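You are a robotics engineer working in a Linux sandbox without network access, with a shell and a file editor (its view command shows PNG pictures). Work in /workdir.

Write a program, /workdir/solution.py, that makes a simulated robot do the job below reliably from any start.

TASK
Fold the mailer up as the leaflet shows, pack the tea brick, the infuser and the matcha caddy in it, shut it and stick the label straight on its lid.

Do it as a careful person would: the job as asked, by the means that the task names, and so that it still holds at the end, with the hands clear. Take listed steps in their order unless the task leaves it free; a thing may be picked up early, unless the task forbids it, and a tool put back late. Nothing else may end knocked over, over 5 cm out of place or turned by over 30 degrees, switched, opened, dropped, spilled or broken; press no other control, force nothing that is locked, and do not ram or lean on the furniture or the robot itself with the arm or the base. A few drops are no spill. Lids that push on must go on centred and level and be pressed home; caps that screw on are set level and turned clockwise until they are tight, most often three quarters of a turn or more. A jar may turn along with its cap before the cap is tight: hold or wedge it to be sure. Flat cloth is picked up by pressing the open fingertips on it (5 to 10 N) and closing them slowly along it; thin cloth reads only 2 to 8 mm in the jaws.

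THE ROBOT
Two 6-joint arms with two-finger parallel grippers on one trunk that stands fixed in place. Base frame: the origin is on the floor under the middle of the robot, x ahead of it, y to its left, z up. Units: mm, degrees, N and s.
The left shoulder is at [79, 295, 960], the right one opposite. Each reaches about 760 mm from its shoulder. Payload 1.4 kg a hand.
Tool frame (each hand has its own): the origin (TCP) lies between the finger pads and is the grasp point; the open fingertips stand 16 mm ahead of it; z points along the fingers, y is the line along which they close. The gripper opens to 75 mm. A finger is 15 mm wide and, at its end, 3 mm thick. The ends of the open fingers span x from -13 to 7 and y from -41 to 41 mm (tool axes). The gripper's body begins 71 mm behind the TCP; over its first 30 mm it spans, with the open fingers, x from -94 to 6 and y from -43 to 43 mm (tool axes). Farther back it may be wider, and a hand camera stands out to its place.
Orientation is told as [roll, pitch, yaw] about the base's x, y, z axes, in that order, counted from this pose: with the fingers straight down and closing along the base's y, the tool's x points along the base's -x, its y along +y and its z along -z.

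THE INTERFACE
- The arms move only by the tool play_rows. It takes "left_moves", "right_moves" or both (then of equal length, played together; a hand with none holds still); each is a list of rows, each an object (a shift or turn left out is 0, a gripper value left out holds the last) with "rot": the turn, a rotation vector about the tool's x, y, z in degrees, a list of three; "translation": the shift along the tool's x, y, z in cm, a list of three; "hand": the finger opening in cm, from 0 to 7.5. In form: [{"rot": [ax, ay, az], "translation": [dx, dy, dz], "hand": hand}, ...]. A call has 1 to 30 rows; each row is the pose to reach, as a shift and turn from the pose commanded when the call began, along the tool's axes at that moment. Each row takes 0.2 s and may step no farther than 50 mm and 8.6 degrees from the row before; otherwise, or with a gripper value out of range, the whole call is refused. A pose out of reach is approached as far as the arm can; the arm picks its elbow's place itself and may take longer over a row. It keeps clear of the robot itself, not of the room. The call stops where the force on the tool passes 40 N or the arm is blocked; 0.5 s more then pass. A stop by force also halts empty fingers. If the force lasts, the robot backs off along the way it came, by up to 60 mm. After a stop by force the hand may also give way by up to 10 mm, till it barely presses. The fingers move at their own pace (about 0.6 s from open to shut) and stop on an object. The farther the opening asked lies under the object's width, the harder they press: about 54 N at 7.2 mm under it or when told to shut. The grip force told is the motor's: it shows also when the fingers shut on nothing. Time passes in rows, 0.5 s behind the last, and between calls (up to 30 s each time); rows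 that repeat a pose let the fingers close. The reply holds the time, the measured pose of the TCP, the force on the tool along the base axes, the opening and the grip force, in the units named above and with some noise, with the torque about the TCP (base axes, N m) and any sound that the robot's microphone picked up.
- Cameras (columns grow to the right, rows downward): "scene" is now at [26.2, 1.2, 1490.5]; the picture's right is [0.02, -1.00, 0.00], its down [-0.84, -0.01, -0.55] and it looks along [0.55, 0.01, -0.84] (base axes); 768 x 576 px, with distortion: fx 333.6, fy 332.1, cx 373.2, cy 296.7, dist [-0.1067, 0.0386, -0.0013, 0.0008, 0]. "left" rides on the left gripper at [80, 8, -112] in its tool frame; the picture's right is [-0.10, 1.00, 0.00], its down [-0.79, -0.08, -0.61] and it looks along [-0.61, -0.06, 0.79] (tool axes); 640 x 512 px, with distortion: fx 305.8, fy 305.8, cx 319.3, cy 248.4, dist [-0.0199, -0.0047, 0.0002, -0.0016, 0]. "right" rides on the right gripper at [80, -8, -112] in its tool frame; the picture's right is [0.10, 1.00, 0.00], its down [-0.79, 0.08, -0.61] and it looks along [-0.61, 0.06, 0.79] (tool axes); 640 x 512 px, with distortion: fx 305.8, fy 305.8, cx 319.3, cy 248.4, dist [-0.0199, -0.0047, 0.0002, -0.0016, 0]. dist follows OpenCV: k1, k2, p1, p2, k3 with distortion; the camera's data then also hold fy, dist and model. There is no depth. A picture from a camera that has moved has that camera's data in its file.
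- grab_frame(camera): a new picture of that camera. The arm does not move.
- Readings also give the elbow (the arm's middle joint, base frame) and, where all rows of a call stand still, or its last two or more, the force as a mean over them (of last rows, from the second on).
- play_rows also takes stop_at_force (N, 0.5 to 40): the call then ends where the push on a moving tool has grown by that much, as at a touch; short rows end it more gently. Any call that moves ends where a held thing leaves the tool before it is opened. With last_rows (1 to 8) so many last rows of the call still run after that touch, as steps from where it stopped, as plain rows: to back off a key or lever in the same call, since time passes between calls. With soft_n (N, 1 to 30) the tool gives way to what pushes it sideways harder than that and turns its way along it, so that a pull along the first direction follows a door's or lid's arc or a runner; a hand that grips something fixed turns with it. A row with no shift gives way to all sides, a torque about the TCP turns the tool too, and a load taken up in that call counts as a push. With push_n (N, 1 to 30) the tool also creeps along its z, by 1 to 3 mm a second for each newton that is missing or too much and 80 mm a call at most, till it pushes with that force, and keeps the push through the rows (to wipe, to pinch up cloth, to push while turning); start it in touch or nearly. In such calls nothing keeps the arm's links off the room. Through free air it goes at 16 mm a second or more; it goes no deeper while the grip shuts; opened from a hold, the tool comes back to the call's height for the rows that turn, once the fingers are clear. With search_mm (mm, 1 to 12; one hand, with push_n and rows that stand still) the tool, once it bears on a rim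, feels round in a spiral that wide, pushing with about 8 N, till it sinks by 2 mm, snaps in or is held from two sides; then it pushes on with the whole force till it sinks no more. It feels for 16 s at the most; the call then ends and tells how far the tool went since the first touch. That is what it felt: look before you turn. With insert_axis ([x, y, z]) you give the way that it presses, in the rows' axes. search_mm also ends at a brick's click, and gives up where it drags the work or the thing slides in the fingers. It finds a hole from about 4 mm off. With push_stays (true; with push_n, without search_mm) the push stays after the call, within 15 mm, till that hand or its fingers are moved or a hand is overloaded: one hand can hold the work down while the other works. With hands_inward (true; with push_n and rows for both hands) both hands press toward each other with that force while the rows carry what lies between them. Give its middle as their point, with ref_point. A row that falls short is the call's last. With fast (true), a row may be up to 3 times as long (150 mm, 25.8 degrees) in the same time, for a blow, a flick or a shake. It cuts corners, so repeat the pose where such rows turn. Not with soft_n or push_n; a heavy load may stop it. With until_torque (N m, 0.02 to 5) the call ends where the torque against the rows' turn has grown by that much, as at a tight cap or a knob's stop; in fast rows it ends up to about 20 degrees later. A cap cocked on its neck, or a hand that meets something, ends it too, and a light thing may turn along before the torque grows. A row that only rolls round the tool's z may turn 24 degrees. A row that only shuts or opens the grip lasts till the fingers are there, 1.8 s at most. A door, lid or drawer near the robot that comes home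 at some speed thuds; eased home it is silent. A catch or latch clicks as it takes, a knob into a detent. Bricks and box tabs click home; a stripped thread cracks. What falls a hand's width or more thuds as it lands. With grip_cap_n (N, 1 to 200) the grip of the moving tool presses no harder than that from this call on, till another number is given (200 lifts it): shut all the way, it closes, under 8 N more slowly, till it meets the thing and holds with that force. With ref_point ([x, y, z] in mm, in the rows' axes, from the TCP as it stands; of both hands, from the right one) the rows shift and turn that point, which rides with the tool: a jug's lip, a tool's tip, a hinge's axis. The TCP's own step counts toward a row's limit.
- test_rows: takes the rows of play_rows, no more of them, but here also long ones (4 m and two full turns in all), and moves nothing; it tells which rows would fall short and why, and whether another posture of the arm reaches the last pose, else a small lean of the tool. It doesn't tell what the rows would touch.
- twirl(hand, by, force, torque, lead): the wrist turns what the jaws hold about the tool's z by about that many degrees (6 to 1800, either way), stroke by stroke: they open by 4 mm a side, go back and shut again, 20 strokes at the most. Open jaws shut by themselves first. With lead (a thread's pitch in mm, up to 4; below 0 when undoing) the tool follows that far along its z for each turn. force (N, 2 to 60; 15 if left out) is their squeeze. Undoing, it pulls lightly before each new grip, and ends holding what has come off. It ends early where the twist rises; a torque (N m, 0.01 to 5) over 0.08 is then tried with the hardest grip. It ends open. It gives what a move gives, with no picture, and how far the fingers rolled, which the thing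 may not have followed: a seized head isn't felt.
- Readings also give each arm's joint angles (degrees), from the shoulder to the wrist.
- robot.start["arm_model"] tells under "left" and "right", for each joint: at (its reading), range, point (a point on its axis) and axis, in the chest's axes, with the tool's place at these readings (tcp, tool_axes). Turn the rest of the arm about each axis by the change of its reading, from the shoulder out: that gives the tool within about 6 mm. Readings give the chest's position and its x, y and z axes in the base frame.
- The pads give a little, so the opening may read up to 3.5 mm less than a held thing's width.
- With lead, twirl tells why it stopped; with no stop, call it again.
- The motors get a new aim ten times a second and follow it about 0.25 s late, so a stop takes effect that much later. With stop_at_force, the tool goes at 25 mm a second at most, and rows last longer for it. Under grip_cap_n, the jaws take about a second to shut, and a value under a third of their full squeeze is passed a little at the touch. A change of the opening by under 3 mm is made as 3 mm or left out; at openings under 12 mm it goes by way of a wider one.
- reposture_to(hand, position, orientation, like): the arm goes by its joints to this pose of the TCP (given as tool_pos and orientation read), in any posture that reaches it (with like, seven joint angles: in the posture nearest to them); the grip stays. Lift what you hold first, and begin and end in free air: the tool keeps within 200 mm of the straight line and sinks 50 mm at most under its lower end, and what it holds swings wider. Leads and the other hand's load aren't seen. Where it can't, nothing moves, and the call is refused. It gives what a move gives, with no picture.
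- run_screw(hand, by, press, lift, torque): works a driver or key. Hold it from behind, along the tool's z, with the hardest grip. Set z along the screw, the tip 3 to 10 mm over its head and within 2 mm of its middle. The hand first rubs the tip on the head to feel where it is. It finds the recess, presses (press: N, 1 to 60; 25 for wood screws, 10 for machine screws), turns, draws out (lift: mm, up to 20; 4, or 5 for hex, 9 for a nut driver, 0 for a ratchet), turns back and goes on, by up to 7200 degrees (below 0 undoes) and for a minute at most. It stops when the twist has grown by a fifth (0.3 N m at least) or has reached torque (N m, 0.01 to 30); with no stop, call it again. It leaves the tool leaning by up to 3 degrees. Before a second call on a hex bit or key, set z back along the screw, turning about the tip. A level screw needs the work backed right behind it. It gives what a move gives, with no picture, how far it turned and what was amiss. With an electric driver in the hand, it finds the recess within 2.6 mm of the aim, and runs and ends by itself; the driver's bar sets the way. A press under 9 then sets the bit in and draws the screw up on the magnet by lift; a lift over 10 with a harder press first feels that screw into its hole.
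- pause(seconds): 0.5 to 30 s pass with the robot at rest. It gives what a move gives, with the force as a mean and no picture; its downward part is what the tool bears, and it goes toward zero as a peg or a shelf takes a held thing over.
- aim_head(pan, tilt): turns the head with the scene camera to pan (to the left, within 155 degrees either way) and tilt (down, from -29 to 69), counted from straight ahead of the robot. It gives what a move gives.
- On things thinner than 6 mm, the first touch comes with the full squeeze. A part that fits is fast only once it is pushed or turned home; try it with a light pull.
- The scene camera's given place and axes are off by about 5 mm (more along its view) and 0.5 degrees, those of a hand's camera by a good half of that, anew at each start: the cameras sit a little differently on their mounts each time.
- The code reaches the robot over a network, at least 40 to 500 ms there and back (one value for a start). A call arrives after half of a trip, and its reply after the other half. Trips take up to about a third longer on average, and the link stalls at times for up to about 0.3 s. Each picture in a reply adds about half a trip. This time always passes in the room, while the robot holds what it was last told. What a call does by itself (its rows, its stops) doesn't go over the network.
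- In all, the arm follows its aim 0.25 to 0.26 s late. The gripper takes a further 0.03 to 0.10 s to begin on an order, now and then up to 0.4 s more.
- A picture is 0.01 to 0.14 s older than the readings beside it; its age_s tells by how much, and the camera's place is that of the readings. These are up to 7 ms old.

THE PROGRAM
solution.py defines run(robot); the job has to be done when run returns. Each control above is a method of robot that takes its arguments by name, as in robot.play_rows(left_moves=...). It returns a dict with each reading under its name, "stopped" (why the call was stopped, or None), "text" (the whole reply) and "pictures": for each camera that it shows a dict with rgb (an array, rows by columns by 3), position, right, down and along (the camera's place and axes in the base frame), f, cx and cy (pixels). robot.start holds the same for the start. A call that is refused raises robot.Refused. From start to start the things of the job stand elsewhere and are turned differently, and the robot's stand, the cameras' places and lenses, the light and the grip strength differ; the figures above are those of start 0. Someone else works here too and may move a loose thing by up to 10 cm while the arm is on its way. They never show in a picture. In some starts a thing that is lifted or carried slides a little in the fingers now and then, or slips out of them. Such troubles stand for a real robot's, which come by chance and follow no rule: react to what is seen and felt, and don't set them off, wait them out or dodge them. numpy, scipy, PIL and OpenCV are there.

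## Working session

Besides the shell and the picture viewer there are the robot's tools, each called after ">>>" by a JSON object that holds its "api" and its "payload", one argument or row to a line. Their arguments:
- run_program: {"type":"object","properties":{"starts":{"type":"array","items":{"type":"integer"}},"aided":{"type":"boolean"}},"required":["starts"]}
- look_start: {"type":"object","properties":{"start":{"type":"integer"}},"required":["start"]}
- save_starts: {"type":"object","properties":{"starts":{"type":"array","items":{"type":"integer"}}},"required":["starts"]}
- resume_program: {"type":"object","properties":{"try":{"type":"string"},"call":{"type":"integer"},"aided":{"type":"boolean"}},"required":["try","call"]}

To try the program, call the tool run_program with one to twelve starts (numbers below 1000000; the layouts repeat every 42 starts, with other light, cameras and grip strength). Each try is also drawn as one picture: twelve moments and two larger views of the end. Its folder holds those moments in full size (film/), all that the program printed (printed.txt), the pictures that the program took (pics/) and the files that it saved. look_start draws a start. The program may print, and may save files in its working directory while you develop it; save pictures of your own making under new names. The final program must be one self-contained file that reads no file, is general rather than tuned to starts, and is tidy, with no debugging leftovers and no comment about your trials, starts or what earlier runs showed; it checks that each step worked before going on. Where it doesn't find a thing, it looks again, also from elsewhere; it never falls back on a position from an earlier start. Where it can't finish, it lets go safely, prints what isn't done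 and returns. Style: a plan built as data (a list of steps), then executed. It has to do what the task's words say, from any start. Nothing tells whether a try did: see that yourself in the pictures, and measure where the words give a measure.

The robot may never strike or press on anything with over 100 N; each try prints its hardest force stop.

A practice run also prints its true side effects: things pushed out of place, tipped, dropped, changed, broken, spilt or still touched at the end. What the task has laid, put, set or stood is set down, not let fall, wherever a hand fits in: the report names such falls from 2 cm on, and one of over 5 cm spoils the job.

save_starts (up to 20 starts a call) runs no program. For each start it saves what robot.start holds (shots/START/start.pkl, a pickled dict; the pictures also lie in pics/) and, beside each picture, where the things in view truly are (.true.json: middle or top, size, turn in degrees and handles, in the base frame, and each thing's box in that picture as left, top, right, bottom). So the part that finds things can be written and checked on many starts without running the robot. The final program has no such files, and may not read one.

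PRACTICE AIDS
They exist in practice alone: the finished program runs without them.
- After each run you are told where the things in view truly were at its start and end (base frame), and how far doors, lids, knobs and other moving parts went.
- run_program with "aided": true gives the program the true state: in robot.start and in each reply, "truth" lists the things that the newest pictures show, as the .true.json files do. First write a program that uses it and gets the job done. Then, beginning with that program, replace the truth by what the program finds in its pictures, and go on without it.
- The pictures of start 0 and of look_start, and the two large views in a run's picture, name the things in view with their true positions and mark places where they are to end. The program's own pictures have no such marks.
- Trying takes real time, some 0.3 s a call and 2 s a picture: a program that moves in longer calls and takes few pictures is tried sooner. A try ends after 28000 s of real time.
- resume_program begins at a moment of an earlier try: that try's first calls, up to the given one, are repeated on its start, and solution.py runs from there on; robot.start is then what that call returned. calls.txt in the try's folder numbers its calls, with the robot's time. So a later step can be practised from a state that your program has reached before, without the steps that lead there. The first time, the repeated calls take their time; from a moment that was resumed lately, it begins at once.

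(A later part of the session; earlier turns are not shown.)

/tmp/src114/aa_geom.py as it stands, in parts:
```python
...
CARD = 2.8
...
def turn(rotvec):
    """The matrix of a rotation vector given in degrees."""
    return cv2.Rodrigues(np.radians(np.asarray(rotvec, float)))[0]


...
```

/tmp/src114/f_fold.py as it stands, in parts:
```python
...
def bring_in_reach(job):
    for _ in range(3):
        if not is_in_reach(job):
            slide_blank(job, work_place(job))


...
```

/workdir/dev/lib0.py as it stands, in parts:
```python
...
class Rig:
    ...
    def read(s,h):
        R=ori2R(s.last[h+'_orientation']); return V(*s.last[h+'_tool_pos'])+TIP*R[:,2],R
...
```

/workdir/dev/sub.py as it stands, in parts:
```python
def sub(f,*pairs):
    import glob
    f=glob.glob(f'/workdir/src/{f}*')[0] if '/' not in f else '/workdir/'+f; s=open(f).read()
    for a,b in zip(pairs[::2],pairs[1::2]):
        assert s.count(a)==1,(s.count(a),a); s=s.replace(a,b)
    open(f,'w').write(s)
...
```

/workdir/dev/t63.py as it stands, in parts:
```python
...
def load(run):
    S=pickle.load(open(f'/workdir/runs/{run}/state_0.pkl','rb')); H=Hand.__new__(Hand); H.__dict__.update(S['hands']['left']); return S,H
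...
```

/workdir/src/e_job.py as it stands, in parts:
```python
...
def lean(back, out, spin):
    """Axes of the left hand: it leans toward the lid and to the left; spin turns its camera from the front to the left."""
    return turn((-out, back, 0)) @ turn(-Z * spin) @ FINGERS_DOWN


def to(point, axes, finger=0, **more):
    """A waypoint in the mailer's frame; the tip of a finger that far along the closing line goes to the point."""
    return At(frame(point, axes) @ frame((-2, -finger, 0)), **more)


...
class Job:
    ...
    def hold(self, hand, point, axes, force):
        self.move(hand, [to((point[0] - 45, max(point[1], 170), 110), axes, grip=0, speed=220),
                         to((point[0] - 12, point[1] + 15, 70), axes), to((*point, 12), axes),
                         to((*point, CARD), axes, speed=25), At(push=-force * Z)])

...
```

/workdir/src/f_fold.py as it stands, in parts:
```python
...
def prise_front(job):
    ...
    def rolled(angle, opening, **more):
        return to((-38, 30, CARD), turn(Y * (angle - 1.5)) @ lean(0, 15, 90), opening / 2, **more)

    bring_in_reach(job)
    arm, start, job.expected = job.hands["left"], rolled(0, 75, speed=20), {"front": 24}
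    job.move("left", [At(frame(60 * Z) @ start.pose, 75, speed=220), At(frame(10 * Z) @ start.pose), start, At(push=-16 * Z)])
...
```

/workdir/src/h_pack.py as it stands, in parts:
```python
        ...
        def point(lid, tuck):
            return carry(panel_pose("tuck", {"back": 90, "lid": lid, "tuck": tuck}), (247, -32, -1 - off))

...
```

View /workdir/runs/117_start32/film.png

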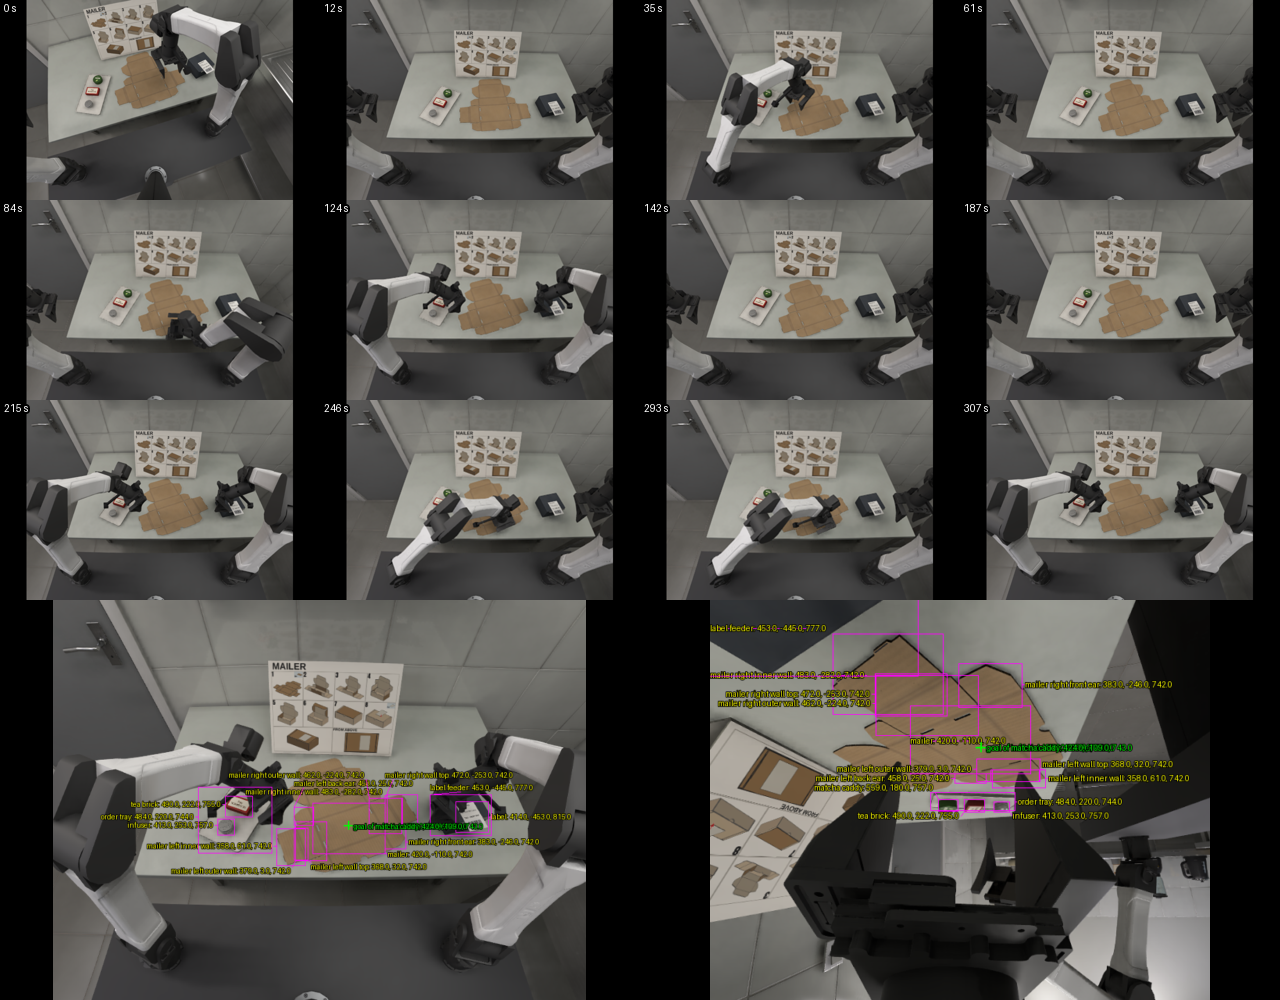

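View /workdir/runs/117_start40/film.png

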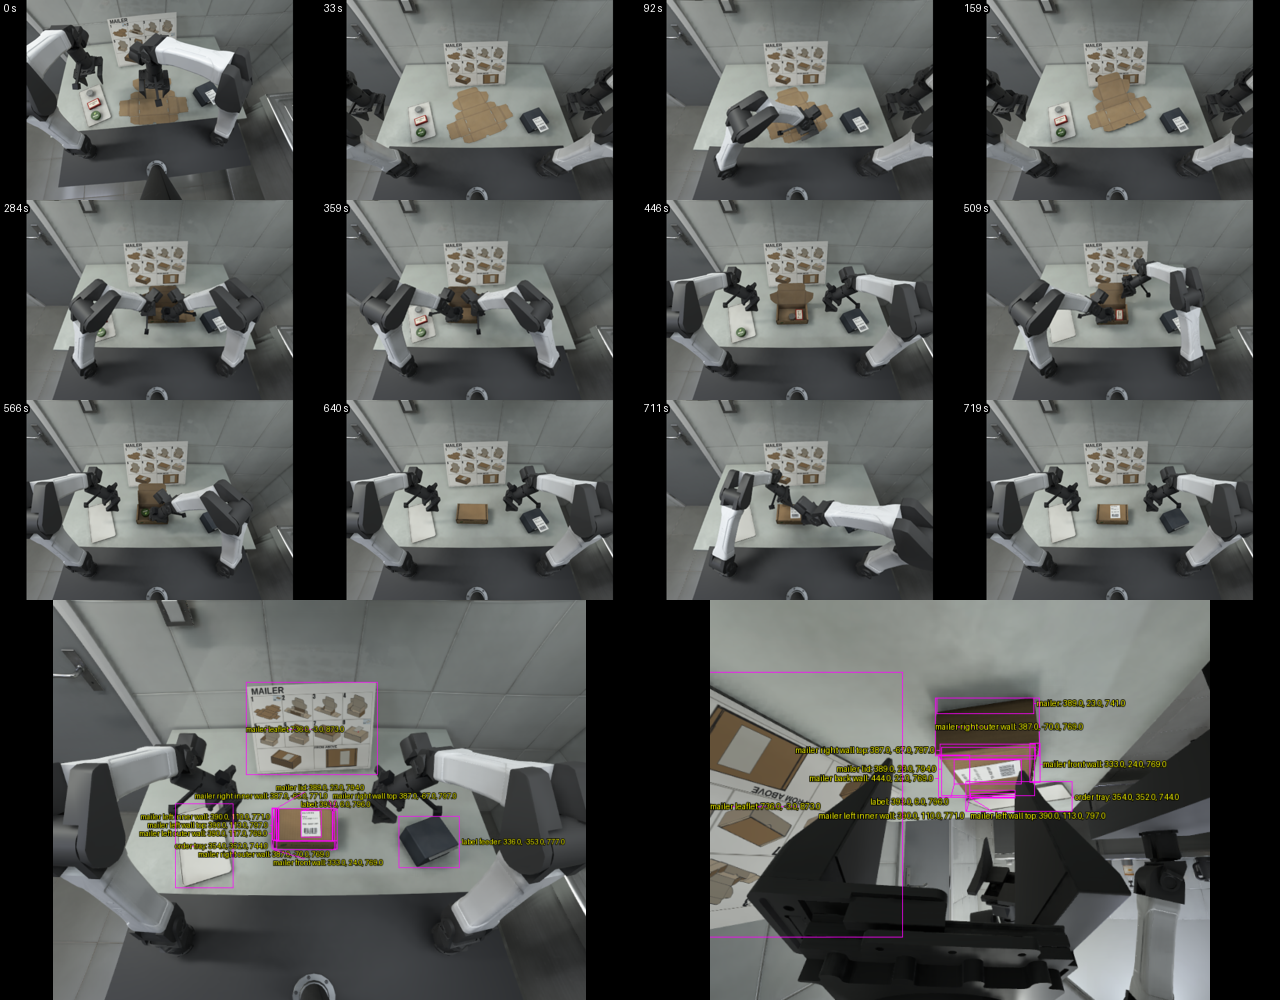

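```bash
cd /workdir && cat dev/dry.py | head -80; cat dev/mk.sh; cat dev/sub.py; ls dev shots
```

```text
# dry run on a perfect robot: python3 dev/dry.py first last [layouts]
exec(open('/workdir/dev/data.py').read())
import traceback
from multiprocessing import Pool
ROOMS=pickle.load(open('/workdir/dev/rooms.pkl','rb')); ERROR_MEAN[:]=0
class Fake:
    class Refused(Exception): pass
    def __init__(s):
        s.p={h:frame((270,480*SIDE[h],940),FINGERS_DOWN) for h in HANDS}; s.g={h:75. for h in HANDS}; s.start=s.reply()
    def reply(s):
        r=dict(text='click',stopped=None,t=0)
        for h in HANDS:
            r[h+'_tool_pos']=(s.p[h]@frame(-TIP*Z))[:3,3]; r[h+'_orientation']=Rotation.from_matrix(s.p[h][:3,:3]@FINGERS_DOWN).as_euler('xyz',degrees=True)
            r[h+'_opening']=max(s.g[h],2.); r[h+'_ft_force']=(0,0,20)
        return r
W={}; ROWS=[0]
def note(k,v): W[k]=min(W.get(k,999),v)
def fake_play(g,rows,options):
    f=g.robot; n=len(next(iter(rows.values()))); ROWS[0]+=n+4
    st=[x for x in traceback.extract_stack() if '/src/' in x.filename and x.name not in('move','braced','steer','bear')]; w=f'{st[-1].name}:{st[-1].lineno}'
    F=R['T']['label feeder']; FI=inverse(frame(F['centre'],turn(Z*F['yaw']))); fs=vec(*F['size'])/2
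    for i in range(n):
        for h,some in rows.items(): f.p[h],f.g[h]=some[i].pose,some[i].grip
        if i%3 and i<n-1: continue
        for h,some in rows.items():
            p=f.p[h]; q=arm_angles(h,p); m=np.minimum(q-JOINT_LOW,JOINT_HIGH-q); note((w,h[0],f'J{m.argmin()+1}'),m.min()+3)
            Lv=arm_levers(h,q); s=np.degrees(Lv.T@some[i].push/JOINT_STIFFNESS)
            if np.linalg.norm(some[i].push)>8: note((w,h[0],'stretch'),(q[2]-ELBOW_CRANK)-40)
            note((w,h[0],f'strain{np.abs(s).argmax()+1}'),18-np.abs(s).max())
            H=hulls(h,round(f.g[h])); body=carry(p,np.vstack([x for k,(E,x) in H.items() if k[0]!='f'])); C,r=arm_spheres(h,p)
            P=np.vstack([body,C[:4]]); r4=np.r_[np.zeros(len(body)),r[:4]]
            note((w,h[0],'table'),(P[:,2]-r4).min()-TABLE); note((w,h[0],'plate'),(box_sd(P,(-200,-400,800),(165,400,862))-r4).min()-9)
            note((w,h[0],'feeder'),(box_sd(carry(FI,P),-fs,fs)-r4).min())
            if STEP<13:
                for k in GOODS:
                    if k in R['T']: c=R['T'][k]['centre']; note((w,h[0],'goods'),(box_sd(P,(c[0]-30,c[1]-30,700),(c[0]+30,c[1]+30,770))-r4).min())
    g.take(f.reply())
    for h,some in rows.items():
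        H=g.hands[h]; H.aim=H.angles; H.grip=some[-1].grip; H.push=some[-1].push; H.command=f.p[h]
    return n,False
Rig.play=fake_play; Rig.swing=lambda g,h,pose:fake_play(g,{h:[At(pose,g.hands[h].grip,0)]},{})
Hand.goal=Hand.pose=property(lambda s:J.rig.robot.p[s.name])
def fake_sight(j,*a): j.folds={**j.folds,**j.expected}; j.expected={}
Job.sight=fake_sight; require=lambda *a:None; Rig.look=lambda g,c:None
seek_mailer=lambda p,box,folds:(box@nudge(OFF),1); seek_thing=lambda p,name,*a:(J.places[name],1)
OFF=np.zeros(6); _hi=Hand.__init__
def hi(s,n,r): _hi(s,n,r); s.mount=frame((80,8*SIDE[n],-128))
Hand.__init__=hi
def layout(k):
    global J,R,STEP
    R=ROOMS[k]; J=Job(Rig(Fake())); T=R['T']; m=T['mailer']; J.box=on_table(*m['centre'][:2],m['yaw']+90); J.room=R['room']; out={}
    for n in THINGS:
        t=T.get(n) or T['label feeder' if n=='label' else 'order tray']; J.places[n]=frame((*t['centre'][:2],SEARCH_MIDDLES[n][2]),turn(Z*((t.get('yaw',0)+90*(n=='label' or n not in T)+90)%180-90)))
    for STEP,(title,action,check,*args) in enumerate(PLAN[:B]):
        W.clear(); ROWS[0]=0; action(J,*args); fake_sight(J)
        if action is prise_front: J.box=J.box@nudge((12,0,0,0,0,-2))
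        if STEP>=A: out[STEP]=(ROWS[0],dict(W))
    return out
def nop(*a): pass
PLAN=[(t,nop if a in(survey,calibrate) else a,*r) for t,a,*r in PLAN]
if __name__=='__main__':
    A,B=map(int,sys.argv[1:3]); ks=[int(k) for k in sys.argv[3:]] or list(ROOMS)
    res=Pool(8).map(layout,ks)
    for s in range(A,B):
        agg={}
        for k,o in zip(ks,res):
            for key,v in o[s][1].items():
                if v<(30 if key[2]=="plate" else 8): agg.setdefault(key,[]).append((round(v),k))
        print(s,PLAN[s][1].__name__,f'{res[0][s][0]/5:.0f}s')
        for key,l in agg.items(): print('    ',*key,' '.join(f"{(18-v if key[2].startswith('strain') else v+40 if key[2]=='stretch' else v-3 if key[2][0]=='J' else v)}@{k}" for v,k in sorted(l)[:6]),f'+{len(l)-6}'*(len(l)>6))
# usage: mk.sh [run/call ...]
cd /workdir; (cat src/*.py; echo "STATES=["; for a in "$@"; do echo "'$(base64 -w0 runs/${a%/*}/state_${a#*/}.pkl)',"; done; echo "]"; cat dev/dbg.py dev/e.py) > solution.py; python3 -m py_compile solution.py
def sub(f,*pairs):
    import glob
    f=glob.glob(f'/workdir/src/{f}*')[0] if '/' not in f else '/workdir/'+f; s=open(f).read()
    for a,b in zip(pairs[::2],pairs[1::2]):
        assert s.count(a)==1,(s.count(a),a); s=s.replace(a,b)
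    open(f,'w').write(s)
def func(f,text):
    """replaces the function or method that text defines"""
    import glob,re
    f=glob.glob(f'/workdir/src/{f}*')[0]; s=open(f).read(); text=text.strip('\n'); ind,name=re.match(r'( *)def (\w+)',text).groups()
    m=re.search(rf'^{ind}def {name}\(.*\n(?:(?:{ind} .*)?\n)*',s,re.M); old=m.group(0); tail=len(old)-len(old.rstrip('\n'))
    open(f,'w').write(s[:m.start()]+text+'\n'*tail+s[m.end():])
dev:
all.py
base.py
c1.py
cal.py
calfit.pkl
cam.py
data.py
dbg.py
dbg_old.py
dlate.py
dpack.py
dry.py
e.py
e_resume110.py
fake.py
final_107.py
final_114.py
final_117.py
fit.py
inf.pkl
kin.py
l
label_073.py
lay.py
lib0.py
mk.sh
model.py
mont.py
opt.py
p.py
q
rebuild.py
room.py
rooms.pkl
rooms.py
rooms2.py
rooms3.py
s
s1.py
sub.py
t1.py
t10.py
t11.py
t12.py
t13.py
t14.py
t15.py
t16.py
t17.py
t18.py
t19.py
t2.py
t20.py
t21.py
t22.py
t23.py
t24.py
t25.py
t26.py
t27.py
t28.py
t29.py
t3.py
t30.py
t31.py
t32.py
t33.py
t34.py
t35.py
t36.py
t37.py
t38.py
t39.py
t4.py
t40.py
t41.py
t42.py
t43.py
t5.py
t50.py
t51.py
t52.py
t6.py
t60.py
t61.py
t62.py
t63.py
t64.py
t65.py
t7.py
t8.py
t9.py
tk
v1.py
v2.py
v3.py
v4.py
v5.py
z.py

shots:
0
1
10
106
109
11
12
127
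128
129
13
130
134
136
14
141
15
16
17
18
19
2
20
21
22
23
24
25
26
27
28
29
3
30
31
4
43
44
46
5
50
52
57
6
7
8
85
86
88
9
92
94
99
```

```bash
cd /workdir && cmp solution.py dev/final_117.py && cat dev/rooms.py; echo ----; cat dev/rooms3.py; echo ----; cat dev/data.py; echo ---; cat dev/e.py; echo ---; cat dev/q; python3 - <<'E'
import pickle
R=pickle.load(open('dev/rooms.pkl','rb'))
for k,r in R.items(): print(k,{a:round(float(b)) for a,b in r['room'].items()})
E
```

```text
exec(open('/workdir/dev/data.py').read())
def things(k):
    T={}
    for f in glob.glob(f'/workdir/shots/{k}/pics/*.true.json'): T.update({t['name']:t for t in json.load(open(f))['things']})
    return T
def rect(t):
    a,b=t['size'][:2]; return carry(frame(t['centre'],turn(Z*t['yaw'])),[(a/2,b/2,0),(-a/2,b/2,0),(-a/2,-b/2,0),(a/2,-b/2,0)])[:,:2]
out={}
for k in range(20):
    T={}
    for f in glob.glob(f'/workdir/runs/0[89]*_start{k}/state_5.pkl'): T.update(pickle.load(open(f,'rb'))['all'])
    for kk in (k+126,k+84,k+42,k): T.update(things(kk))
    if 'label feeder' not in T or 'order tray' not in T or 'mailer' not in T: print(k,'incomplete'); continue
    S=pickle.load(open(f'/workdir/shots/{k}/start.pkl','rb')); p=Picture(S['pictures']['scene']); p.rgb/=table_tint(p)
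    fr,re_=table_depth(p); f=rect(T['label feeder']); t=rect(T['order tray']); m=T['mailer']
    room=dict(front=fr,rear=re_,left=min(T[n]['centre'][1] for n in GOODS if n in T),right=f[:,1].max())
    out[k]=dict(room=room,T=T,feeder=f,tray=t)
    j=Job.__new__(Job); j.room=room; j.folds={}; a=work_place(j)[:2,3]; j.folds={1:1}; b=work_place(j)[0,3]
    print(k,{a:int(b) for a,b in room.items()},'box',np.int32(m['centre'][:2]),int(m['yaw']+90),'feeder x',int(f[:,0].min()),int(f[:,0].max()),'yaw',int(T['label feeder']['yaw']+90),'tray y',int(t[:,1].min()),'work',np.int32(a),int(b))
pickle.dump(out,open('/workdir/dev/rooms.pkl','wb'))
----
exec(open('/workdir/dev/data.py').read())
R=pickle.load(open('/workdir/dev/rooms.pkl','rb'))
for k in map(int,sys.argv[1:]):
    T={}
    for f in glob.glob(f'/workdir/shots/{k}/pics/*.true.json'): T.update({t['name']:t for t in json.load(open(f))['things']})
    d=sorted(glob.glob(f'/workdir/runs/*_start{k}'))[-1]; f=d+'/pics/003_scene'
    m=json.load(open(f+'.json')); m['rgb']=cv2.imread(f+'.png')[...,::-1]; p=Picture(m); p.rgb/=table_tint(p)
    fr,re_=table_depth(p)
    for n in THINGS:
        pl,s=seek_thing(p,n,frame(SEARCH_MIDDLES[n]),330)
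        if n not in T: T[n]=dict(centre=pl[:3,3],yaw=atan(pl[1,0],pl[0,0])-90*(n=='label')); print(k,'guess',n)
        if n=='label':
            right=carry(pl,FEEDER)[:,1].max()
            if 'label feeder' not in T: T['label feeder']=dict(centre=carry(pl,(40,0,-38)),yaw=T['label']['yaw'],size=(120,118,75))
    R[k]=dict(T=T,room=dict(front=fr,rear=re_,left=min(T[n]['centre'][1] for n in GOODS),right=right))
pickle.dump(R,open('/workdir/dev/rooms.pkl','wb'))
for k,r in sorted(R.items()):
    T=r['T']; print(k,[int(v) for v in r['room'].values()],*[(n[:3],*[int(v) for v in T[n]['centre'][:2]],int(T[n].get('yaw',0))) if n in T else None for n in ('mailer','order tray',*GOODS,'label')])
----
exec(open('/workdir/dev/all.py').read())
import os,time
from PIL import Image
NAMES={'front':'front wall','back':'back wall','lid':'lid','tuck':'tuck flap',**{f'{s} {a}':f'{s} {b}' for s in HANDS for a,b in (('front ear','front ear'),('back ear','back ear'),('outer','outer wall'),('top','wall top'),('inner','inner wall'),('wing','lid wing'))}}
def spot(x,y,yaw): return frame((x,y,TABLE),turn(Z*yaw))
def pic(f):
    d=json.load(open(f[:-4]+'.json')); d['rgb']=np.array(Image.open(f).convert('RGB')); p=Picture(d); p.file=f; p.cam=f[:-4].split('_')[-1]; return p
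def groups(run):
    """yields (call, pictures, box, folds, hands) at each saved state"""
    d=f'/workdir/runs/{run}'; calls={int(l.split()[0]):l.split()[3] for l in open(d+'/calls.txt') if l[0].isdigit()}
    fs=sorted(glob.glob(d+'/pics/*.png'),key=lambda f:int(f.split('/')[-1].split('_')[0])); G=[n for n,c in calls.items() if c=='grab_frame']
    M=dict(zip(G[::-1],fs[::-1]))
    for n in sorted(M):
        if not os.path.exists(f'{d}/state_{n}.pkl'): continue
        S=pickle.load(open(f'{d}/state_{n}.pkl','rb')); A=S['all']; P={}; k=n; H={}
        for h in HANDS: H[h]=Hand.__new__(Hand); H[h].__dict__.update(S['hands'][h])
        while k in M:
            p=pic(M[k]); k-=1
            if p.cam in H: p.pose=H[p.cam].camera
            P.setdefault(p.cam,p)
        m=A['mailer']
        if m['tilt']<2: yield n,P,spot(*m['centre'][:2],m['yaw']+90),{k:A['mailer '+v]['now'] for k,v in NAMES.items() if 'mailer '+v in A},H
def draw(p,cam,box,folds,name,zoom=1):
    v=p.placed(cam); im=cv2.resize(p.rgb,None,fx=zoom,fy=zoom,interpolation=cv2.INTER_CUBIC)
    for px,c in ((p.outline[0],(0,255,0)),(silhouette(v,panel_poses(box,folds))[1],(255,0,0))):
        px=np.round((px[p.shows(px,1)]+.5)*zoom-.5).astype(int); im[px[:,1],px[:,0]]=c
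    Image.fromarray(im).save(name)
def looks(run):
    d=f'/workdir/runs/{run}'; L=pickle.load(open(d+'/looks.pkl','rb'))
    fs=sorted(glob.glob(d+'/pics/*.png'),key=lambda f:int(f.split('/')[-1].split('_')[0]))[-len(L):]
    for l,f in zip(L,fs):
        assert f.endswith(l['cam']+'.png'); l['file']=f
        A=l['all']
        if 'mailer' in A: m=A['mailer']; l['tbox']=spot(*m['centre'][:2],m['yaw']+90); l['tfolds']={k:A['mailer '+v]['now'] for k,v in NAMES.items() if 'mailer '+v in A}
    return L
def lpic(l):
    p=pic(l['file']); p.rgb/=l['tint']; p.pose=l['pose']; return p
def lhand(l):
    H=Hand.__new__(Hand); H.__dict__.update(l['hand']); return H
---
PEEK=[]
def go(j): steps(j,0)
---
#!/bin/sh
# only repeats and troubles
cd /workdir; n=${1:-$(ls runs | tail -1 | cut -d_ -f1)}; for d in runs/${n}_*; do printf "== %s " $d; awk '/^\[/{k=$3" "$4" "$5; if(k==last||$3=="END")printf "%s%s ", $1, $3; last=k; at=$1$3} /^(Trouble|STOP|Traceback|[A-Za-z]*Error)/{print ""; sub(/Trouble trying to [^:]*:/,"!"); print "  " at, substr($0,1,90)}' $d/log.txt; echo; done
0 {'front': 330, 'rear': 771, 'left': 348, 'right': -242}
1 {'front': 258, 'rear': 695, 'left': 338, 'right': -279}
2 {'front': 310, 'rear': 787, 'left': 281, 'right': -307}
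3 {'front': 194, 'rear': 659, 'left': 267, 'right': -324}
4 {'front': 322, 'rear': 779, 'left': 316, 'right': -247}
5 {'front': 194, 'rear': 699, 'left': 354, 'right': -207}
6 {'front': 226, 'rear': 835, 'left': 439, 'right': -155}
7 {'front': 318, 'rear': 767, 'left': 416, 'right': -183}
8 {'front': 274, 'rear': 743, 'left': 429, 'right': -137}
9 {'front': 266, 'rear': 759, 'left': 334, 'right': -252}
10 {'front': 266, 'rear': 735, 'left': 296, 'right': -236}
11 {'front': 314, 'rear': 803, 'left': 387, 'right': -208}
14 {'front': 226, 'rear': 679, 'left': 228, 'right': -355}
15 {'front': 270, 'rear': 735, 'left': 353, 'right': -180}
12 {'front': 222, 'rear': 651, 'left': 385, 'right': -225}
13 {'front': 226, 'rear': 691, 'left': 360, 'right': -229}
16 {'front': 218, 'rear': 663, 'left': 301, 'right': -272}
17 {'front': 218, 'rear': 631, 'left': 287, 'right': -341}
18 {'front': 190, 'rear': 599, 'left': 351, 'right': -236}
19 {'front': 186, 'rear': 615, 'left': 275, 'right': -308}
20 {'front': 210, 'rear': 647, 'left': 369, 'right': -195}
21 {'front': 186, 'rear': 651, 'left': 274, 'right': -315}
22 {'front': 358, 'rear': 799, 'left': 366, 'right': -166}
23 {'front': 222, 'rear': 707, 'left': 276, 'right': -286}
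24 {'front': 218, 'rear': 675, 'left': 324, 'right': -245}
25 {'front': 314, 'rear': 723, 'left': 460, 'right': -151}
26 {'front': 314, 'rear': 747, 'left': 264, 'right': -292}
27 {'front': 186, 'rear': 615, 'left': 318, 'right': -331}
28 {'front': 210, 'rear': 659, 'left': 326, 'right': -300}
29 {'front': 370, 'rear': 803, 'left': 338, 'right': -230}
30 {'front': 270, 'rear': 723, 'left': 297, 'right': -333}
31 {'front': 222, 'rear': 667, 'left': 328, 'right': -263}
```

>>> {"api": "save_starts", "payload": {
  "starts": [32,37,39]
}}

```text
shots/32: start.pkl, pics/000_scene.true.json, pics/000_right.true.json, pics/000_left.true.json
shots/37: start.pkl, pics/000_scene.true.json, pics/000_right.true.json, pics/000_left.true.json
shots/39: start.pkl, pics/000_scene.true.json, pics/000_right.true.json, pics/000_left.true.json
```

>>> {"api": "save_starts", "payload": {
  "starts": [33,34,35,36,38,40,41]
}}

```text
shots/33: start.pkl, pics/000_scene.true.json, pics/000_right.true.json, pics/000_left.true.json
shots/34: start.pkl, pics/000_scene.true.json, pics/000_right.true.json, pics/000_left.true.json
shots/35: start.pkl, pics/000_scene.true.json, pics/000_right.true.json, pics/000_left.true.json
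shots/36: start.pkl, pics/000_scene.true.json, pics/000_right.true.json, pics/000_left.true.json
shots/38: start.pkl, pics/000_scene.true.json, pics/000_right.true.json, pics/000_left.true.json
shots/40: start.pkl, pics/000_scene.true.json, pics/000_right.true.json, pics/000_left.true.json
shots/41: start.pkl, pics/000_scene.true.json, pics/000_right.true.json, pics/000_left.true.json
```

```bash
cd /workdir && python3 dev/rooms3.py 32 37 39 | tail -4 && python3 dev/dry.py 1 21 32
```

```text
31 [222, 667, 328, -262] ('mai', 322, 12, -110) ('ord', 411, 366, -119) ('tea', 405, 365, -115) ('inf', 479, 328, -119) ('mat', 340, 412, -119) ('lab', 353, -322, -88)
32 [270, 683, 180, -366] ('mai', 425, -114, -86) None ('tea', 490, 222, 69) ('inf', 413, 253, 65) ('mat', 559, 180, 65) ('lab', 414, -453, -78)
37 [326, 763, 299, -310] ('mai', 447, -76, -65) None ('tea', 486, 314, -99) ('inf', 568, 299, -103) ('mat', 410, 341, -103) ('lab', 462, -391, -75)
39 [266, 719, 267, -291] ('mai', 391, -56, -112) ('ord', 426, 274, -95) ('tea', 421, 270, -91) ('inf', 504, 267, -95) ('mat', 342, 286, -95) ('lab', 449, -361, -88)multiprocessing.pool.RemoteTraceback: 
"""
Traceback (most recent call last):
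  File "/workdir/dev/dry.py", line 55, in layout
    W.clear(); ROWS[0]=0; action(J,*args); fake_sight(J)
                          ~~~~~~^^^^^^^^^
  File "/workdir/src/h_pack.py", line 96, in pack
    arm, tilt = job.hands["left"], pick_up(job, name)
                                   ~~~~~~~^^^^^^^^^^^
  File "/workdir/src/h_pack.py", line 90, in pick_up
    job.search_thing(other, 330)
    ~~~~~~~~~~~~~~~~^^^^^^^^^^^^
  File "/workdir/src/e_job.py", line 132, in search_thing
    self.places[name], _ = self.search(name, lambda seen: seek_thing(seen, name, frame(SEARCH_MIDDLES[name]), reach), 0.3)
                           ~~~~~~~~~~~^^^^^^^^^^^^^^^^^^^^^^^^^^^^^^^^^^^^^^^^^^^^^^^^^^^^^^^^^^^^^^^^^^^^^^^^^^^^^^^^^^^^
  File "/workdir/src/e_job.py", line 119, in search
    self.rig.turn_head(*aim)
    ~~~~~~~~~~~~~~~~~~^^^^^^
  File "/workdir/src/c_rig.py", line 226, in turn_head
    self.take(self.robot.aim_head(pan=pan, tilt=tilt))
              ^^^^^^^^^^^^^^^^^^^
AttributeError: 'Fake' object has no attribute 'aim_head'
"""

The above exception was the direct cause of the following exception:

Traceback (most recent call last):
  File "/workdir/dev/dry.py", line 63, in <module>
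    res=Pool(8).map(layout,ks)
AttributeError: 'Fake' object has no attribute 'aim_head'
```

```bash
cd /workdir && python3 dev/rooms3.py 33 34 35 36 38 40 41 | tail -10 | cut -c1-60; python3 dev/dry.py 1 11 32 14 3; cat dev/dlate.py | head -20; cat dev/dpack.py | head -20
```

```text
32 [270, 683, 180, -366] ('mai', 425, -114, -86) None ('tea'
33 [226, 683, 452, -142] ('mai', 353, 136, -118) None ('tea'
34 [266, 759, 320, -232] ('mai', 388, -29, -96) None ('tea',
35 [270, 695, 372, -207] ('mai', 404, 41, -64) ('ord', 475, 
36 [270, 711, 275, -293] ('mai', 373, -31, -102) None ('tea'
37 [326, 763, 299, -310] ('mai', 447, -76, -65) None ('tea',
38 [230, 691, 339, -249] ('mai', 344, -2, -94) ('ord', 383, 
39 [266, 719, 267, -291] ('mai', 391, -56, -112) ('ord', 426
40 [198, 635, 328, -274] ('mai', 304, -18, -92) ('ord', 354,
41 [194, 643, 379, -203] ('mai', 288, 34, -117) None ('tea',
1 bring_in_reach 13s
2 nop 0s
3 nop 0s
4 prise_front 23s
     prise_front:102 l J3 4@32 
     prise_front:102 l stretch 13@32 42@14 
     prise_front:102 l strain5 12@3 12@14 12@32 
5 lift_lid 40s
     hold:85 r J6 1@32 
6 crease_front 45s
     crease_front:146 l plate 17@32 18@3 18@14 
7 crease_back 40s
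     crease_back:166 l strain4 23@32 22@3 22@14 
     crease_back:167 l strain4 17@32 16@3 16@14 
8 fold_side 67s
     roll_side:77 l goods 6@14 
9 fold_side 66s
10 lean_lid_back 20s
# dry run of late steps over box places: python3 dev/dlate.py first last
import sys; ARG=sys.argv[1:]; __name__='x'
exec(open('/workdir/dev/dry.py').read()); __name__='__main__'
A,B=map(int,ARG[:2])
def one(xy):
    global J,R,STEP
    R=copy.deepcopy(ROOMS[2]); J=Job(Rig(Fake())); J.box=on_table(*xy); J.room=R['room']; out={}
    J.folds={'front':89,'back':89,'lid':-18}; J.places['label']=frame((450,-350,FEEDER_TOP))
    for h in HANDS: J.rig.robot.p[h]=J.placed(h,WATCH).pose
    for STEP,(title,action,check,*args) in list(enumerate(PLAN))[14:B]:
        W.clear(); action(J,*args); fake_sight(J)
        if STEP>=A: out[STEP]=dict(W)
    return out
P=[(x,y,0) for x in (402,425,440,450) for y in (-35,0,25,60)]
res=Pool(8).map(one,P)
for s in range(A,B):
    agg={}
    for k,o in zip(P,res):
        for key,v in o[s].items():
            if v<(30 if key[2]=="plate" else 8) and key[2][:3]!='str': agg.setdefault(key,[]).append((round(v),k))
# dry run of the packing: python3 dev/dpack.py [n random moves per layout]
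import sys; ARG=sys.argv[1:]; __name__='x'
exec(open('/workdir/dev/dry.py').read()); __name__='__main__'
OPEN={'front':89,'back':89,'lid':-18,**{f'{h} {k}':90 for h in HANDS for k in ('outer','top','inner','front ear','back ear')}}
UP=np.vstack([carry(panel_pose(k,{**OPEN,'lid':a}),PSAMP[k]) for k in ('lid','tuck','left wing') for a in (-12,-24)]); WALL=np.vstack([carry(panel_pose(k,OPEN),PSAMP[k]) for k in ('left outer','front','back')])
def play2(g,rows,options):
    f=g.robot; st=[x for x in traceback.extract_stack() if '/src/' in x.filename and x.name!='move']; w=f'{st[-1].name}:{st[-1].lineno}'
    last=At(f.p['left'],f.g['left'],0)
    for at in rows.get('left',[]):
      for sh in (.5,1):
        p=between(last.pose,at.pose,sh); C,r=arm_spheres('left',p); inside=abs((inverse(J.box)@p)[1,3])<140
        q=arm_angles('left',p); m=np.minimum(q-JOINT_LOW,JOINT_HIGH-q); note((w,f'J{m.argmin()+1}'),m.min()+8)
        if inside: continue
        for n,P in (('lid',UP),('wall',WALL)):
            P=carry(J.box,P); d=to_hand('left',at.grip,p,P); d['wrist']=(np.linalg.norm(P[:,None]-C,axis=2)-r).min(); k=min(d,key=d.get); note((w,n+'/'+k),d[k])
        body=carry(p,np.vstack([x for k,(E,x) in hulls('left',round(at.grip)).items() if k[0]!='f'])); P=np.vstack([body,C[:4]]); r4=np.r_[np.zeros(len(body)),r[:4]]
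        note((w,'low'),(P[:,2]-r4).min()-769); note((w,'plate'),(box_sd(P,(-200,-400,800),(165,400,862))-r4).min()-9+25)
      last=at
    for h,some in rows.items(): f.p[h],f.g[h]=some[-1].pose,some[-1].grip
    g.take(f.reply())
```

```bash
cd /workdir && python3 - <<'E'
exec(open('dev/sub.py').read())
sub('f_', '''        return to((-38, 30, CARD), turn(Y * (angle - 1.5)) @ lean(0, 15, 90), opening / 2, **more)

    bring_in_reach(job)
''','''        return to((-38, leftward, CARD), turn(Y * (angle - 1.5)) @ lean(0, 15, 90), opening / 2, **more)

    bring_in_reach(job)
    leftward = np.clip(-20 - job.box[1, 3], 30, 74)
''')
sub('e_job', '''to((point[0] - 45, max(point[1], 170), 110), axes, grip=0, speed=220)''','''to((point[0] - 45, max(point[1], 170), 110), axes @ turn(-Z * 8), grip=0, speed=220)''')
sub('dev/dry.py','nop if a in(survey,calibrate)','nop if a in(survey,calibrate,pack)')
E
python3 dev/dry.py 1 21 32 14 3 33 | cut -c1-150; echo ======; python3 dev/dry.py 4 8 | cut -c1-150; echo =====; timeout 250 python3 dev/dpack.py 0 | cut -c1-170
```

```text
1 bring_in_reach 13s
2 nop 0s
3 nop 0s
4 prise_front 23s
     prise_front:103 l stretch 45@32 47@14 
     prise_front:103 l strain5 12@3 12@14 12@32 
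     prise_front:103 l strain4 12@33 
5 lift_lid 40s
6 crease_front 44s
     crease_front:147 l plate 0@33 17@32 18@3 18@14 
     hold:85 r stretch 33@33 
     crease_front:149 l plate 27@33 
     crease_front:149 r stretch 33@33 
     crease_front:150 r stretch 33@33 
     let_go:90 r stretch 33@33 
7 crease_back 40s
     crease_back:167 l strain4 23@32 22@3 22@14 19@33 
     crease_back:168 l strain4 17@32 16@3 16@14 14@33 
8 fold_side 67s
     roll_side:77 l goods 6@14 
9 fold_side 66s
10 lean_lid_back 20s
11 nop 0s
12 nop 0s
13 nop 0s
14 fold_wing 39s
15 fold_wing 37s
16 fold_tuck 22s
17 wings_in 25s
18 tuck_in 24s
19 press_lid 10s
20 stick_label 60s
     take_label:29 r plate 20@3 
     take_label:30 r plate 29@3 
     take_label:32 r plate 22@3 
     take_label:34 r plate 27@3 
======
4 prise_front 23s
     prise_front:103 l stretch 37@26 37@37 40@2 43@4 44@0 45@1 +7
     prise_front:103 l strain5 12@3 12@14 12@17 12@18 12@19 12@21 +26
     prise_front:103 l strain4 13@8 12@6 12@22 12@25 12@33 11@7 +4
     prise_front:100 l plate 25@18 29@19 29@27 
     prise_front:101 l plate 25@18 
     prise_front:102 l plate 28@18 
5 lift_lid 40s
     lift_lid:127 l J4 4@18 5@19 5@27 
6 crease_front 27s
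     crease_front:147 l plate 0@33 10@25 11@1 11@5 11@6 11@8 +36
     hold:85 r stretch 22@8 31@6 33@25 33@33 37@22 41@7 +5
     crease_front:149 r stretch 22@8 31@6 33@25 33@33 37@22 41@7 +5
     crease_front:150 r stretch 22@8 31@6 33@25 33@33 37@22 41@7 +5
     let_go:90 r stretch 22@8 31@6 33@25 33@33 37@22 41@7 +5
     slide_blank:53 l plate 21@18 
     crease_front:149 l plate 27@33 
7 crease_back 40s
     crease_back:167 l strain4 23@32 22@1 22@2 22@3 22@4 22@9 +36
     crease_back:168 l strain4 17@32 16@0 16@1 16@2 16@3 16@4 +36
=====
4/0 tea [533 321] box [402  21] {find:150 lid/fb: 7}
22/0 tea [613 381] box [428  28] {tilt: 9}
22/0 mat [694 382] box [428  28] {tilt: 12}
25/0 inf [626 477] box [402  43] {tilt: 3}
26/0 tea [540 288] box [402 -12] {find:150 lid/fb: 5}
5 of 96
```

```bash
cd /workdir && cat src/*.py > solution.py && cp solution.py dev/final_118.py && awk 'length>130' solution.py; python3 -c "import solution; print(len(solution.PLAN))"; diff dev/final_117.py solution.py
```

```text
21
842c842
<         self.move(hand, [to((point[0] - 45, max(point[1], 170), 110), axes, grip=0, speed=220),
---
>         self.move(hand, [to((point[0] - 45, max(point[1], 170), 110), axes @ turn(-Z * 8), grip=0, speed=220),
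1021c1021
<         return to((-38, 30, CARD), turn(Y * (angle - 1.5)) @ lean(0, 15, 90), opening / 2, **more)
---
>         return to((-38, leftward, CARD), turn(Y * (angle - 1.5)) @ lean(0, 15, 90), opening / 2, **more)
1023a1024
>     leftward = np.clip(-20 - job.box[1, 3], 30, 74)
```

>>> {"api": "run_program", "payload": {
  "starts": [74,98,191,192,193,194,195,196,197,198,199,200],
  "aided": false
}}

```text
start 74: the program ran to its end; ended at 790 s after 384 calls; force stops 0; side effects: none; picture: runs/120_start74/film.png
truly, at the start (base frame, mm): mailer middle [425.0, -114.0, 741.0], turned -86.0 degrees; tea brick middle [490.0, 222.0, 755.0], turned 69.0 degrees; mailer inside top [429.0, -114.0, 743.0], turned -86.0 degrees; infuser middle [413.0, 253.0, 757.0], turned 65.0 degrees; matcha caddy middle [559.0, 180.0, 757.0], turned 65.0 degrees; label middle [414.0, -453.0, 815.0], turned -78.0 degrees; mailer left inner wall middle [413.0, 68.0, 741.0], turned to 0.0 degrees (shut 90.0, open 0.0); order tray middle [484.0, 220.0, 744.0], turned 65.0 degrees; mailer left wall top middle [415.0, 38.0, 741.0], turned to 0.0 degrees (shut 90.0, open 0.0); mailer front wall middle [343.0, -120.0, 741.0], turned to 0.0 degrees (shut 90.0, open 0.0); mailer right front ear middle [352.0, -234.0, 741.0], turned to -0.0 degrees (shut 90.0, open 0.0); mailer left outer wall middle [417.0, 7.0, 741.0], turned to -0.0 degrees (shut 90.0, open 0.0); mailer left front ear middle [336.0, -6.0, 741.0], turned to -0.0 degrees (shut 90.0, open 0.0); mailer right outer wall middle [434.0, -235.0, 741.0], turned to -0.0 degrees (shut 90.0, open 0.0); mailer right wall top middle [436.0, -265.0, 741.0], turned to 0.0 degrees (shut 90.0, open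 0.0); mailer left back ear middle [499.0, 6.0, 741.0], turned to 0.0 degrees (shut 90.0, open 0.0)
truly, at the end (base frame, mm): mailer middle [389.0, -32.0, 741.0], turned -91.0 degrees; label middle [387.0, -56.0, 796.0], turned -91.0 degrees; mailer left wall top middle [391.0, 58.0, 797.0], turned to 79.0 degrees (shut 90.0, open 0.0); mailer right wall top middle [388.0, -122.0, 797.0], turned to 80.7 degrees (shut 90.0, open 0.0); mailer left outer wall middle [391.0, 62.0, 769.0], turned to 89.6 degrees (shut 90.0, open 0.0); mailer right outer wall middle [388.0, -125.0, 769.0], turned to 89.6 degrees (shut 90.0, open 0.0); mailer left inner wall middle [391.0, 55.0, 771.0], turned to 100.2 degrees (shut 90.0, open 0.0); mailer right inner wall middle [388.0, -118.0, 771.0], turned to 98.5 degrees (shut 90.0, open 0.0); order tray middle [484.0, 220.0, 744.0], turned 65.0 degrees; mailer lid middle [390.0, -32.0, 794.0], turned to 91.5 degrees (shut 90.0, open 0.0); label feeder middle [453.0, -445.0, 777.0], turned -78.0 degrees; mailer back wall middle [444.0, -33.0, 769.0], turned to 91.0 degrees (shut 90.0, open 0.0); mailer front wall middle [334.0, -31.0, 769.0], turned to 89.4 degrees (shut 90.0, open 0.0); mailer leaflet middle [803.0, -73.0, 873.0], turned -92.0 degrees
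truly, parts that move: mailer left inner wall turns from 90 (shut) to 0 (open) degrees: 0 at the start, 0 to 113 on the way, 100.2 at the end; mailer left wall top turns from 90 (shut) to 0 (open) degrees: 0 at the start, 0 to 86.9 on the way, 79 at the end; mailer front wall turns from 90 (shut) to 0 (open) degrees: 0 at the start, 0 to 136.3 on the way, 89.4 at the end; mailer right front ear turns from 90 (shut) to 0 (open) degrees: -0 at the start, -3 to 155.5 on the way, 89.5 at the end; mailer left outer wall turns from 90 (shut) to 0 (open) degrees: -0 at the start, -0 to 90.1 on the way, 89.6 at the end; mailer left front ear turns from 90 (shut) to 0 (open) degrees: -0 at the start, -3 to 152.7 on the way, 89.5 at the end; mailer right outer wall turns from 90 (shut) to 0 (open) degrees: -0 at the start, -0.1 to 90.3 on the way, 89.6 at the end; mailer right wall top turns from 90 (shut) to 0 (open) degrees: 0 at the start, 0 to 98.4 on the way, 80.7 at the end
Trouble trying to fold the back wall up: stopped in row 1 (left hand): the arm was blocked (hand on something outside); the commanded pose is now the measured one
Trouble trying to fold the back wall up: stopped in row 1 (left hand): the arm was blocked (hand on something outside); the commanded pose is now the measured one
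The mailer is packed, shut and labelled.

start 98: the program ran to its end; ended at 814 s after 385 calls; force stops 1, the hardest at 40 N; side effects: none; picture: runs/120_start98/film.png
truly, at the start (base frame, mm): mailer middle [350.0, -131.0, 741.0], turned -89.0 degrees; tea brick middle [367.0, 269.0, 755.0], turned -49.0 degrees; mailer inside top [354.0, -131.0, 743.0], turned -89.0 degrees; infuser middle [431.0, 322.0, 757.0], turned -53.0 degrees; matcha caddy middle [298.0, 228.0, 757.0], turned -53.0 degrees; label middle [356.0, -416.0, 815.0], turned -95.0 degrees; mailer left inner wall middle [348.0, 51.0, 741.0], turned to 0.0 degrees (shut 90.0, open 0.0); mailer front wall middle [267.0, -132.0, 741.0], turned to 0.0 degrees (shut 90.0, open 0.0); mailer left wall top middle [348.0, 21.0, 741.0], turned to 0.0 degrees (shut 90.0, open 0.0); order tray middle [369.0, 275.0, 744.0], turned -53.0 degrees; mailer left outer wall middle [348.0, -10.0, 741.0], turned to -0.0 degrees (shut 90.0, open 0.0); mailer left front ear middle [267.0, -18.0, 741.0], turned to -0.0 degrees (shut 90.0, open 0.0); mailer back wall middle [433.0, -130.0, 741.0], turned to -0.0 degrees (shut 90.0, open 0.0); mailer right front ear middle [269.0, -246.0, 741.0], turned to -0.0 degrees (shut 90.0, open 0.0); mailer right outer wall middle [351.0, -252.0, 741.0], turned to -0.0 degrees (shut 90.0, open 0.0); mailer right wall top middle [351.0, -283.0, 741.0], turned to 0.0 degrees (shut 90.0, open 0.0)
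truly, at the end (base frame, mm): mailer middle [401.0, 31.0, 741.0], turned -89.0 degrees; label middle [404.0, 10.0, 796.0], turned -89.0 degrees; mailer left wall top middle [400.0, 121.0, 797.0], turned to 81.5 degrees (shut 90.0, open 0.0); mailer right wall top middle [402.0, -59.0, 797.0], turned to 80.6 degrees (shut 90.0, open 0.0); order tray middle [369.0, 275.0, 744.0], turned -53.0 degrees; mailer left outer wall middle [399.0, 124.0, 769.0], turned to 89.5 degrees (shut 90.0, open 0.0); mailer right outer wall middle [402.0, -63.0, 769.0], turned to 89.6 degrees (shut 90.0, open 0.0); mailer left inner wall middle [400.0, 117.0, 771.0], turned to 97.7 degrees (shut 90.0, open 0.0); mailer right inner wall middle [402.0, -55.0, 771.0], turned to 98.5 degrees (shut 90.0, open 0.0); mailer lid middle [401.0, 31.0, 794.0], turned to 91.5 degrees (shut 90.0, open 0.0); mailer back wall middle [456.0, 32.0, 769.0], turned to 91.0 degrees (shut 90.0, open 0.0); mailer front wall middle [345.0, 30.0, 769.0], turned to 89.4 degrees (shut 90.0, open 0.0); label feeder middle [396.0, -419.0, 777.0], turned -95.0 degrees; mailer leaflet middle [774.0, -130.0, 873.0], turned -90.0 degrees
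truly, parts that move: mailer left inner wall turns from 90 (shut) to 0 (open) degrees: 0 at the start, 0 to 112 on the way, 97.7 at the end; mailer front wall turns from 90 (shut) to 0 (open) degrees: 0 at the start, 0 to 137.1 on the way, 89.4 at the end; mailer left wall top turns from 90 (shut) to 0 (open) degrees: 0 at the start, 0 to 98.1 on the way, 81.5 at the end; mailer left outer wall turns from 90 (shut) to 0 (open) degrees: -0 at the start, -0 to 90.1 on the way, 89.5 at the end; mailer left front ear turns from 90 (shut) to 0 (open) degrees: -0 at the start, -4.7 to 153.7 on the way, 89.5 at the end; mailer back wall turns from 90 (shut) to 0 (open) degrees: -0 at the start, -0.5 to 160.7 on the way, 91 at the end; mailer right front ear turns from 90 (shut) to 0 (open) degrees: -0 at the start, -4.7 to 153.6 on the way, 89.5 at the end; mailer right outer wall turns from 90 (shut) to 0 (open) degrees: -0 at the start, -0.1 to 90.1 on the way, 89.6 at the end
Trouble trying to fold the front wall up: stopped in row 2 (right hand): the force on the tool passed its limit at 40 N (the readings are from after the stop); the commanded pose is now the measured one
The mailer is packed, shut and labelled.

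start 191: the program ran to its end; ended at 817 s after 402 calls; force stops 3, the hardest at 40 N; side effects: none; picture: runs/120_start191/film.png
truly, at the start (base frame, mm): mailer middle [347.0, -49.0, 741.0], turned -108.0 degrees; tea brick middle [455.0, 288.0, 755.0], turned -71.0 degrees; mailer inside top [351.0, -50.0, 743.0], turned -108.0 degrees; infuser middle [534.0, 313.0, 757.0], turned -75.0 degrees; matcha caddy middle [376.0, 276.0, 757.0], turned -75.0 degrees; label middle [348.0, -356.0, 815.0], turned -93.0 degrees; mailer right outer wall middle [310.0, -164.0, 741.0], turned to -0.0 degrees (shut 90.0, open 0.0); mailer front wall middle [269.0, -23.0, 741.0], turned to 0.0 degrees (shut 90.0, open 0.0); mailer right front ear middle [234.0, -132.0, 741.0], turned to -0.0 degrees (shut 90.0, open 0.0); mailer right wall top middle [300.0, -193.0, 741.0], turned to 0.0 degrees (shut 90.0, open 0.0); mailer back wall middle [426.0, -74.0, 741.0], turned to -0.0 degrees (shut 90.0, open 0.0); mailer right back ear middle [390.0, -182.0, 741.0], turned to 0.0 degrees (shut 90.0, open 0.0); mailer right inner wall middle [291.0, -222.0, 741.0], turned to 0.0 degrees (shut 90.0, open 0.0); mailer left outer wall middle [385.0, 66.0, 741.0], turned to -0.0 degrees (shut 90.0, open 0.0); mailer right lid wing middle [473.0, -197.0, 741.0], turned to 0.0 degrees (shut 90.0, open 0.0); mailer lid middle [504.0, -99.0, 741.0], turned to -0.0 degrees (shut 90.0, open 0.0)
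truly, at the end (base frame, mm): mailer middle [393.0, -13.0, 741.0], turned -89.0 degrees; label middle [397.0, -38.0, 796.0], turned -89.0 degrees; mailer left wall top middle [392.0, 77.0, 797.0], turned to 80.5 degrees (shut 90.0, open 0.0); mailer right wall top middle [394.0, -103.0, 797.0], turned to 80.5 degrees (shut 90.0, open 0.0); mailer left outer wall middle [392.0, 80.0, 769.0], turned to 89.6 degrees (shut 90.0, open 0.0); mailer left inner wall middle [392.0, 73.0, 771.0], turned to 98.7 degrees (shut 90.0, open 0.0); mailer right outer wall middle [394.0, -107.0, 769.0], turned to 89.6 degrees (shut 90.0, open 0.0); mailer right inner wall middle [394.0, -100.0, 771.0], turned to 98.7 degrees (shut 90.0, open 0.0); label feeder middle [388.0, -358.0, 777.0], turned -93.0 degrees; order tray middle [457.0, 296.0, 744.0], turned -77.0 degrees; mailer lid middle [394.0, -13.0, 794.0], turned to 91.5 degrees (shut 90.0, open 0.0); mailer back wall middle [448.0, -13.0, 769.0], turned to 91.0 degrees (shut 90.0, open 0.0); mailer front wall middle [337.0, -14.0, 769.0], turned to 89.4 degrees (shut 90.0, open 0.0); mailer leaflet middle [807.0, -5.0, 873.0], turned -87.0 degrees
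truly, parts that move: mailer right outer wall turns from 90 (shut) to 0 (open) degrees: -0 at the start, -0.1 to 90.3 on the way, 89.6 at the end; mailer front wall turns from 90 (shut) to 0 (open) degrees: 0 at the start, 0 to 135.4 on the way, 89.4 at the end; mailer right front ear turns from 90 (shut) to 0 (open) degrees: -0 at the start, -1.9 to 154 on the way, 89.5 at the end; mailer right wall top turns from 90 (shut) to 0 (open) degrees: 0 at the start, 0 to 98.8 on the way, 80.5 at the end; mailer back wall turns from 90 (shut) to 0 (open) degrees: -0 at the start, -0.8 to 161.1 on the way, 91 at the end; mailer right back ear turns from 90 (shut) to 0 (open) degrees: 0 at the start, -73.9 to 158.8 on the way, 89.5 at the end; mailer right inner wall turns from 90 (shut) to 0 (open) degrees: 0 at the start, 0 to 105.4 on the way, 98.7 at the end; mailer left outer wall turns from 90 (shut) to 0 (open) degrees: -0 at the start, -0 to 90 on the way, 89.6 at the end
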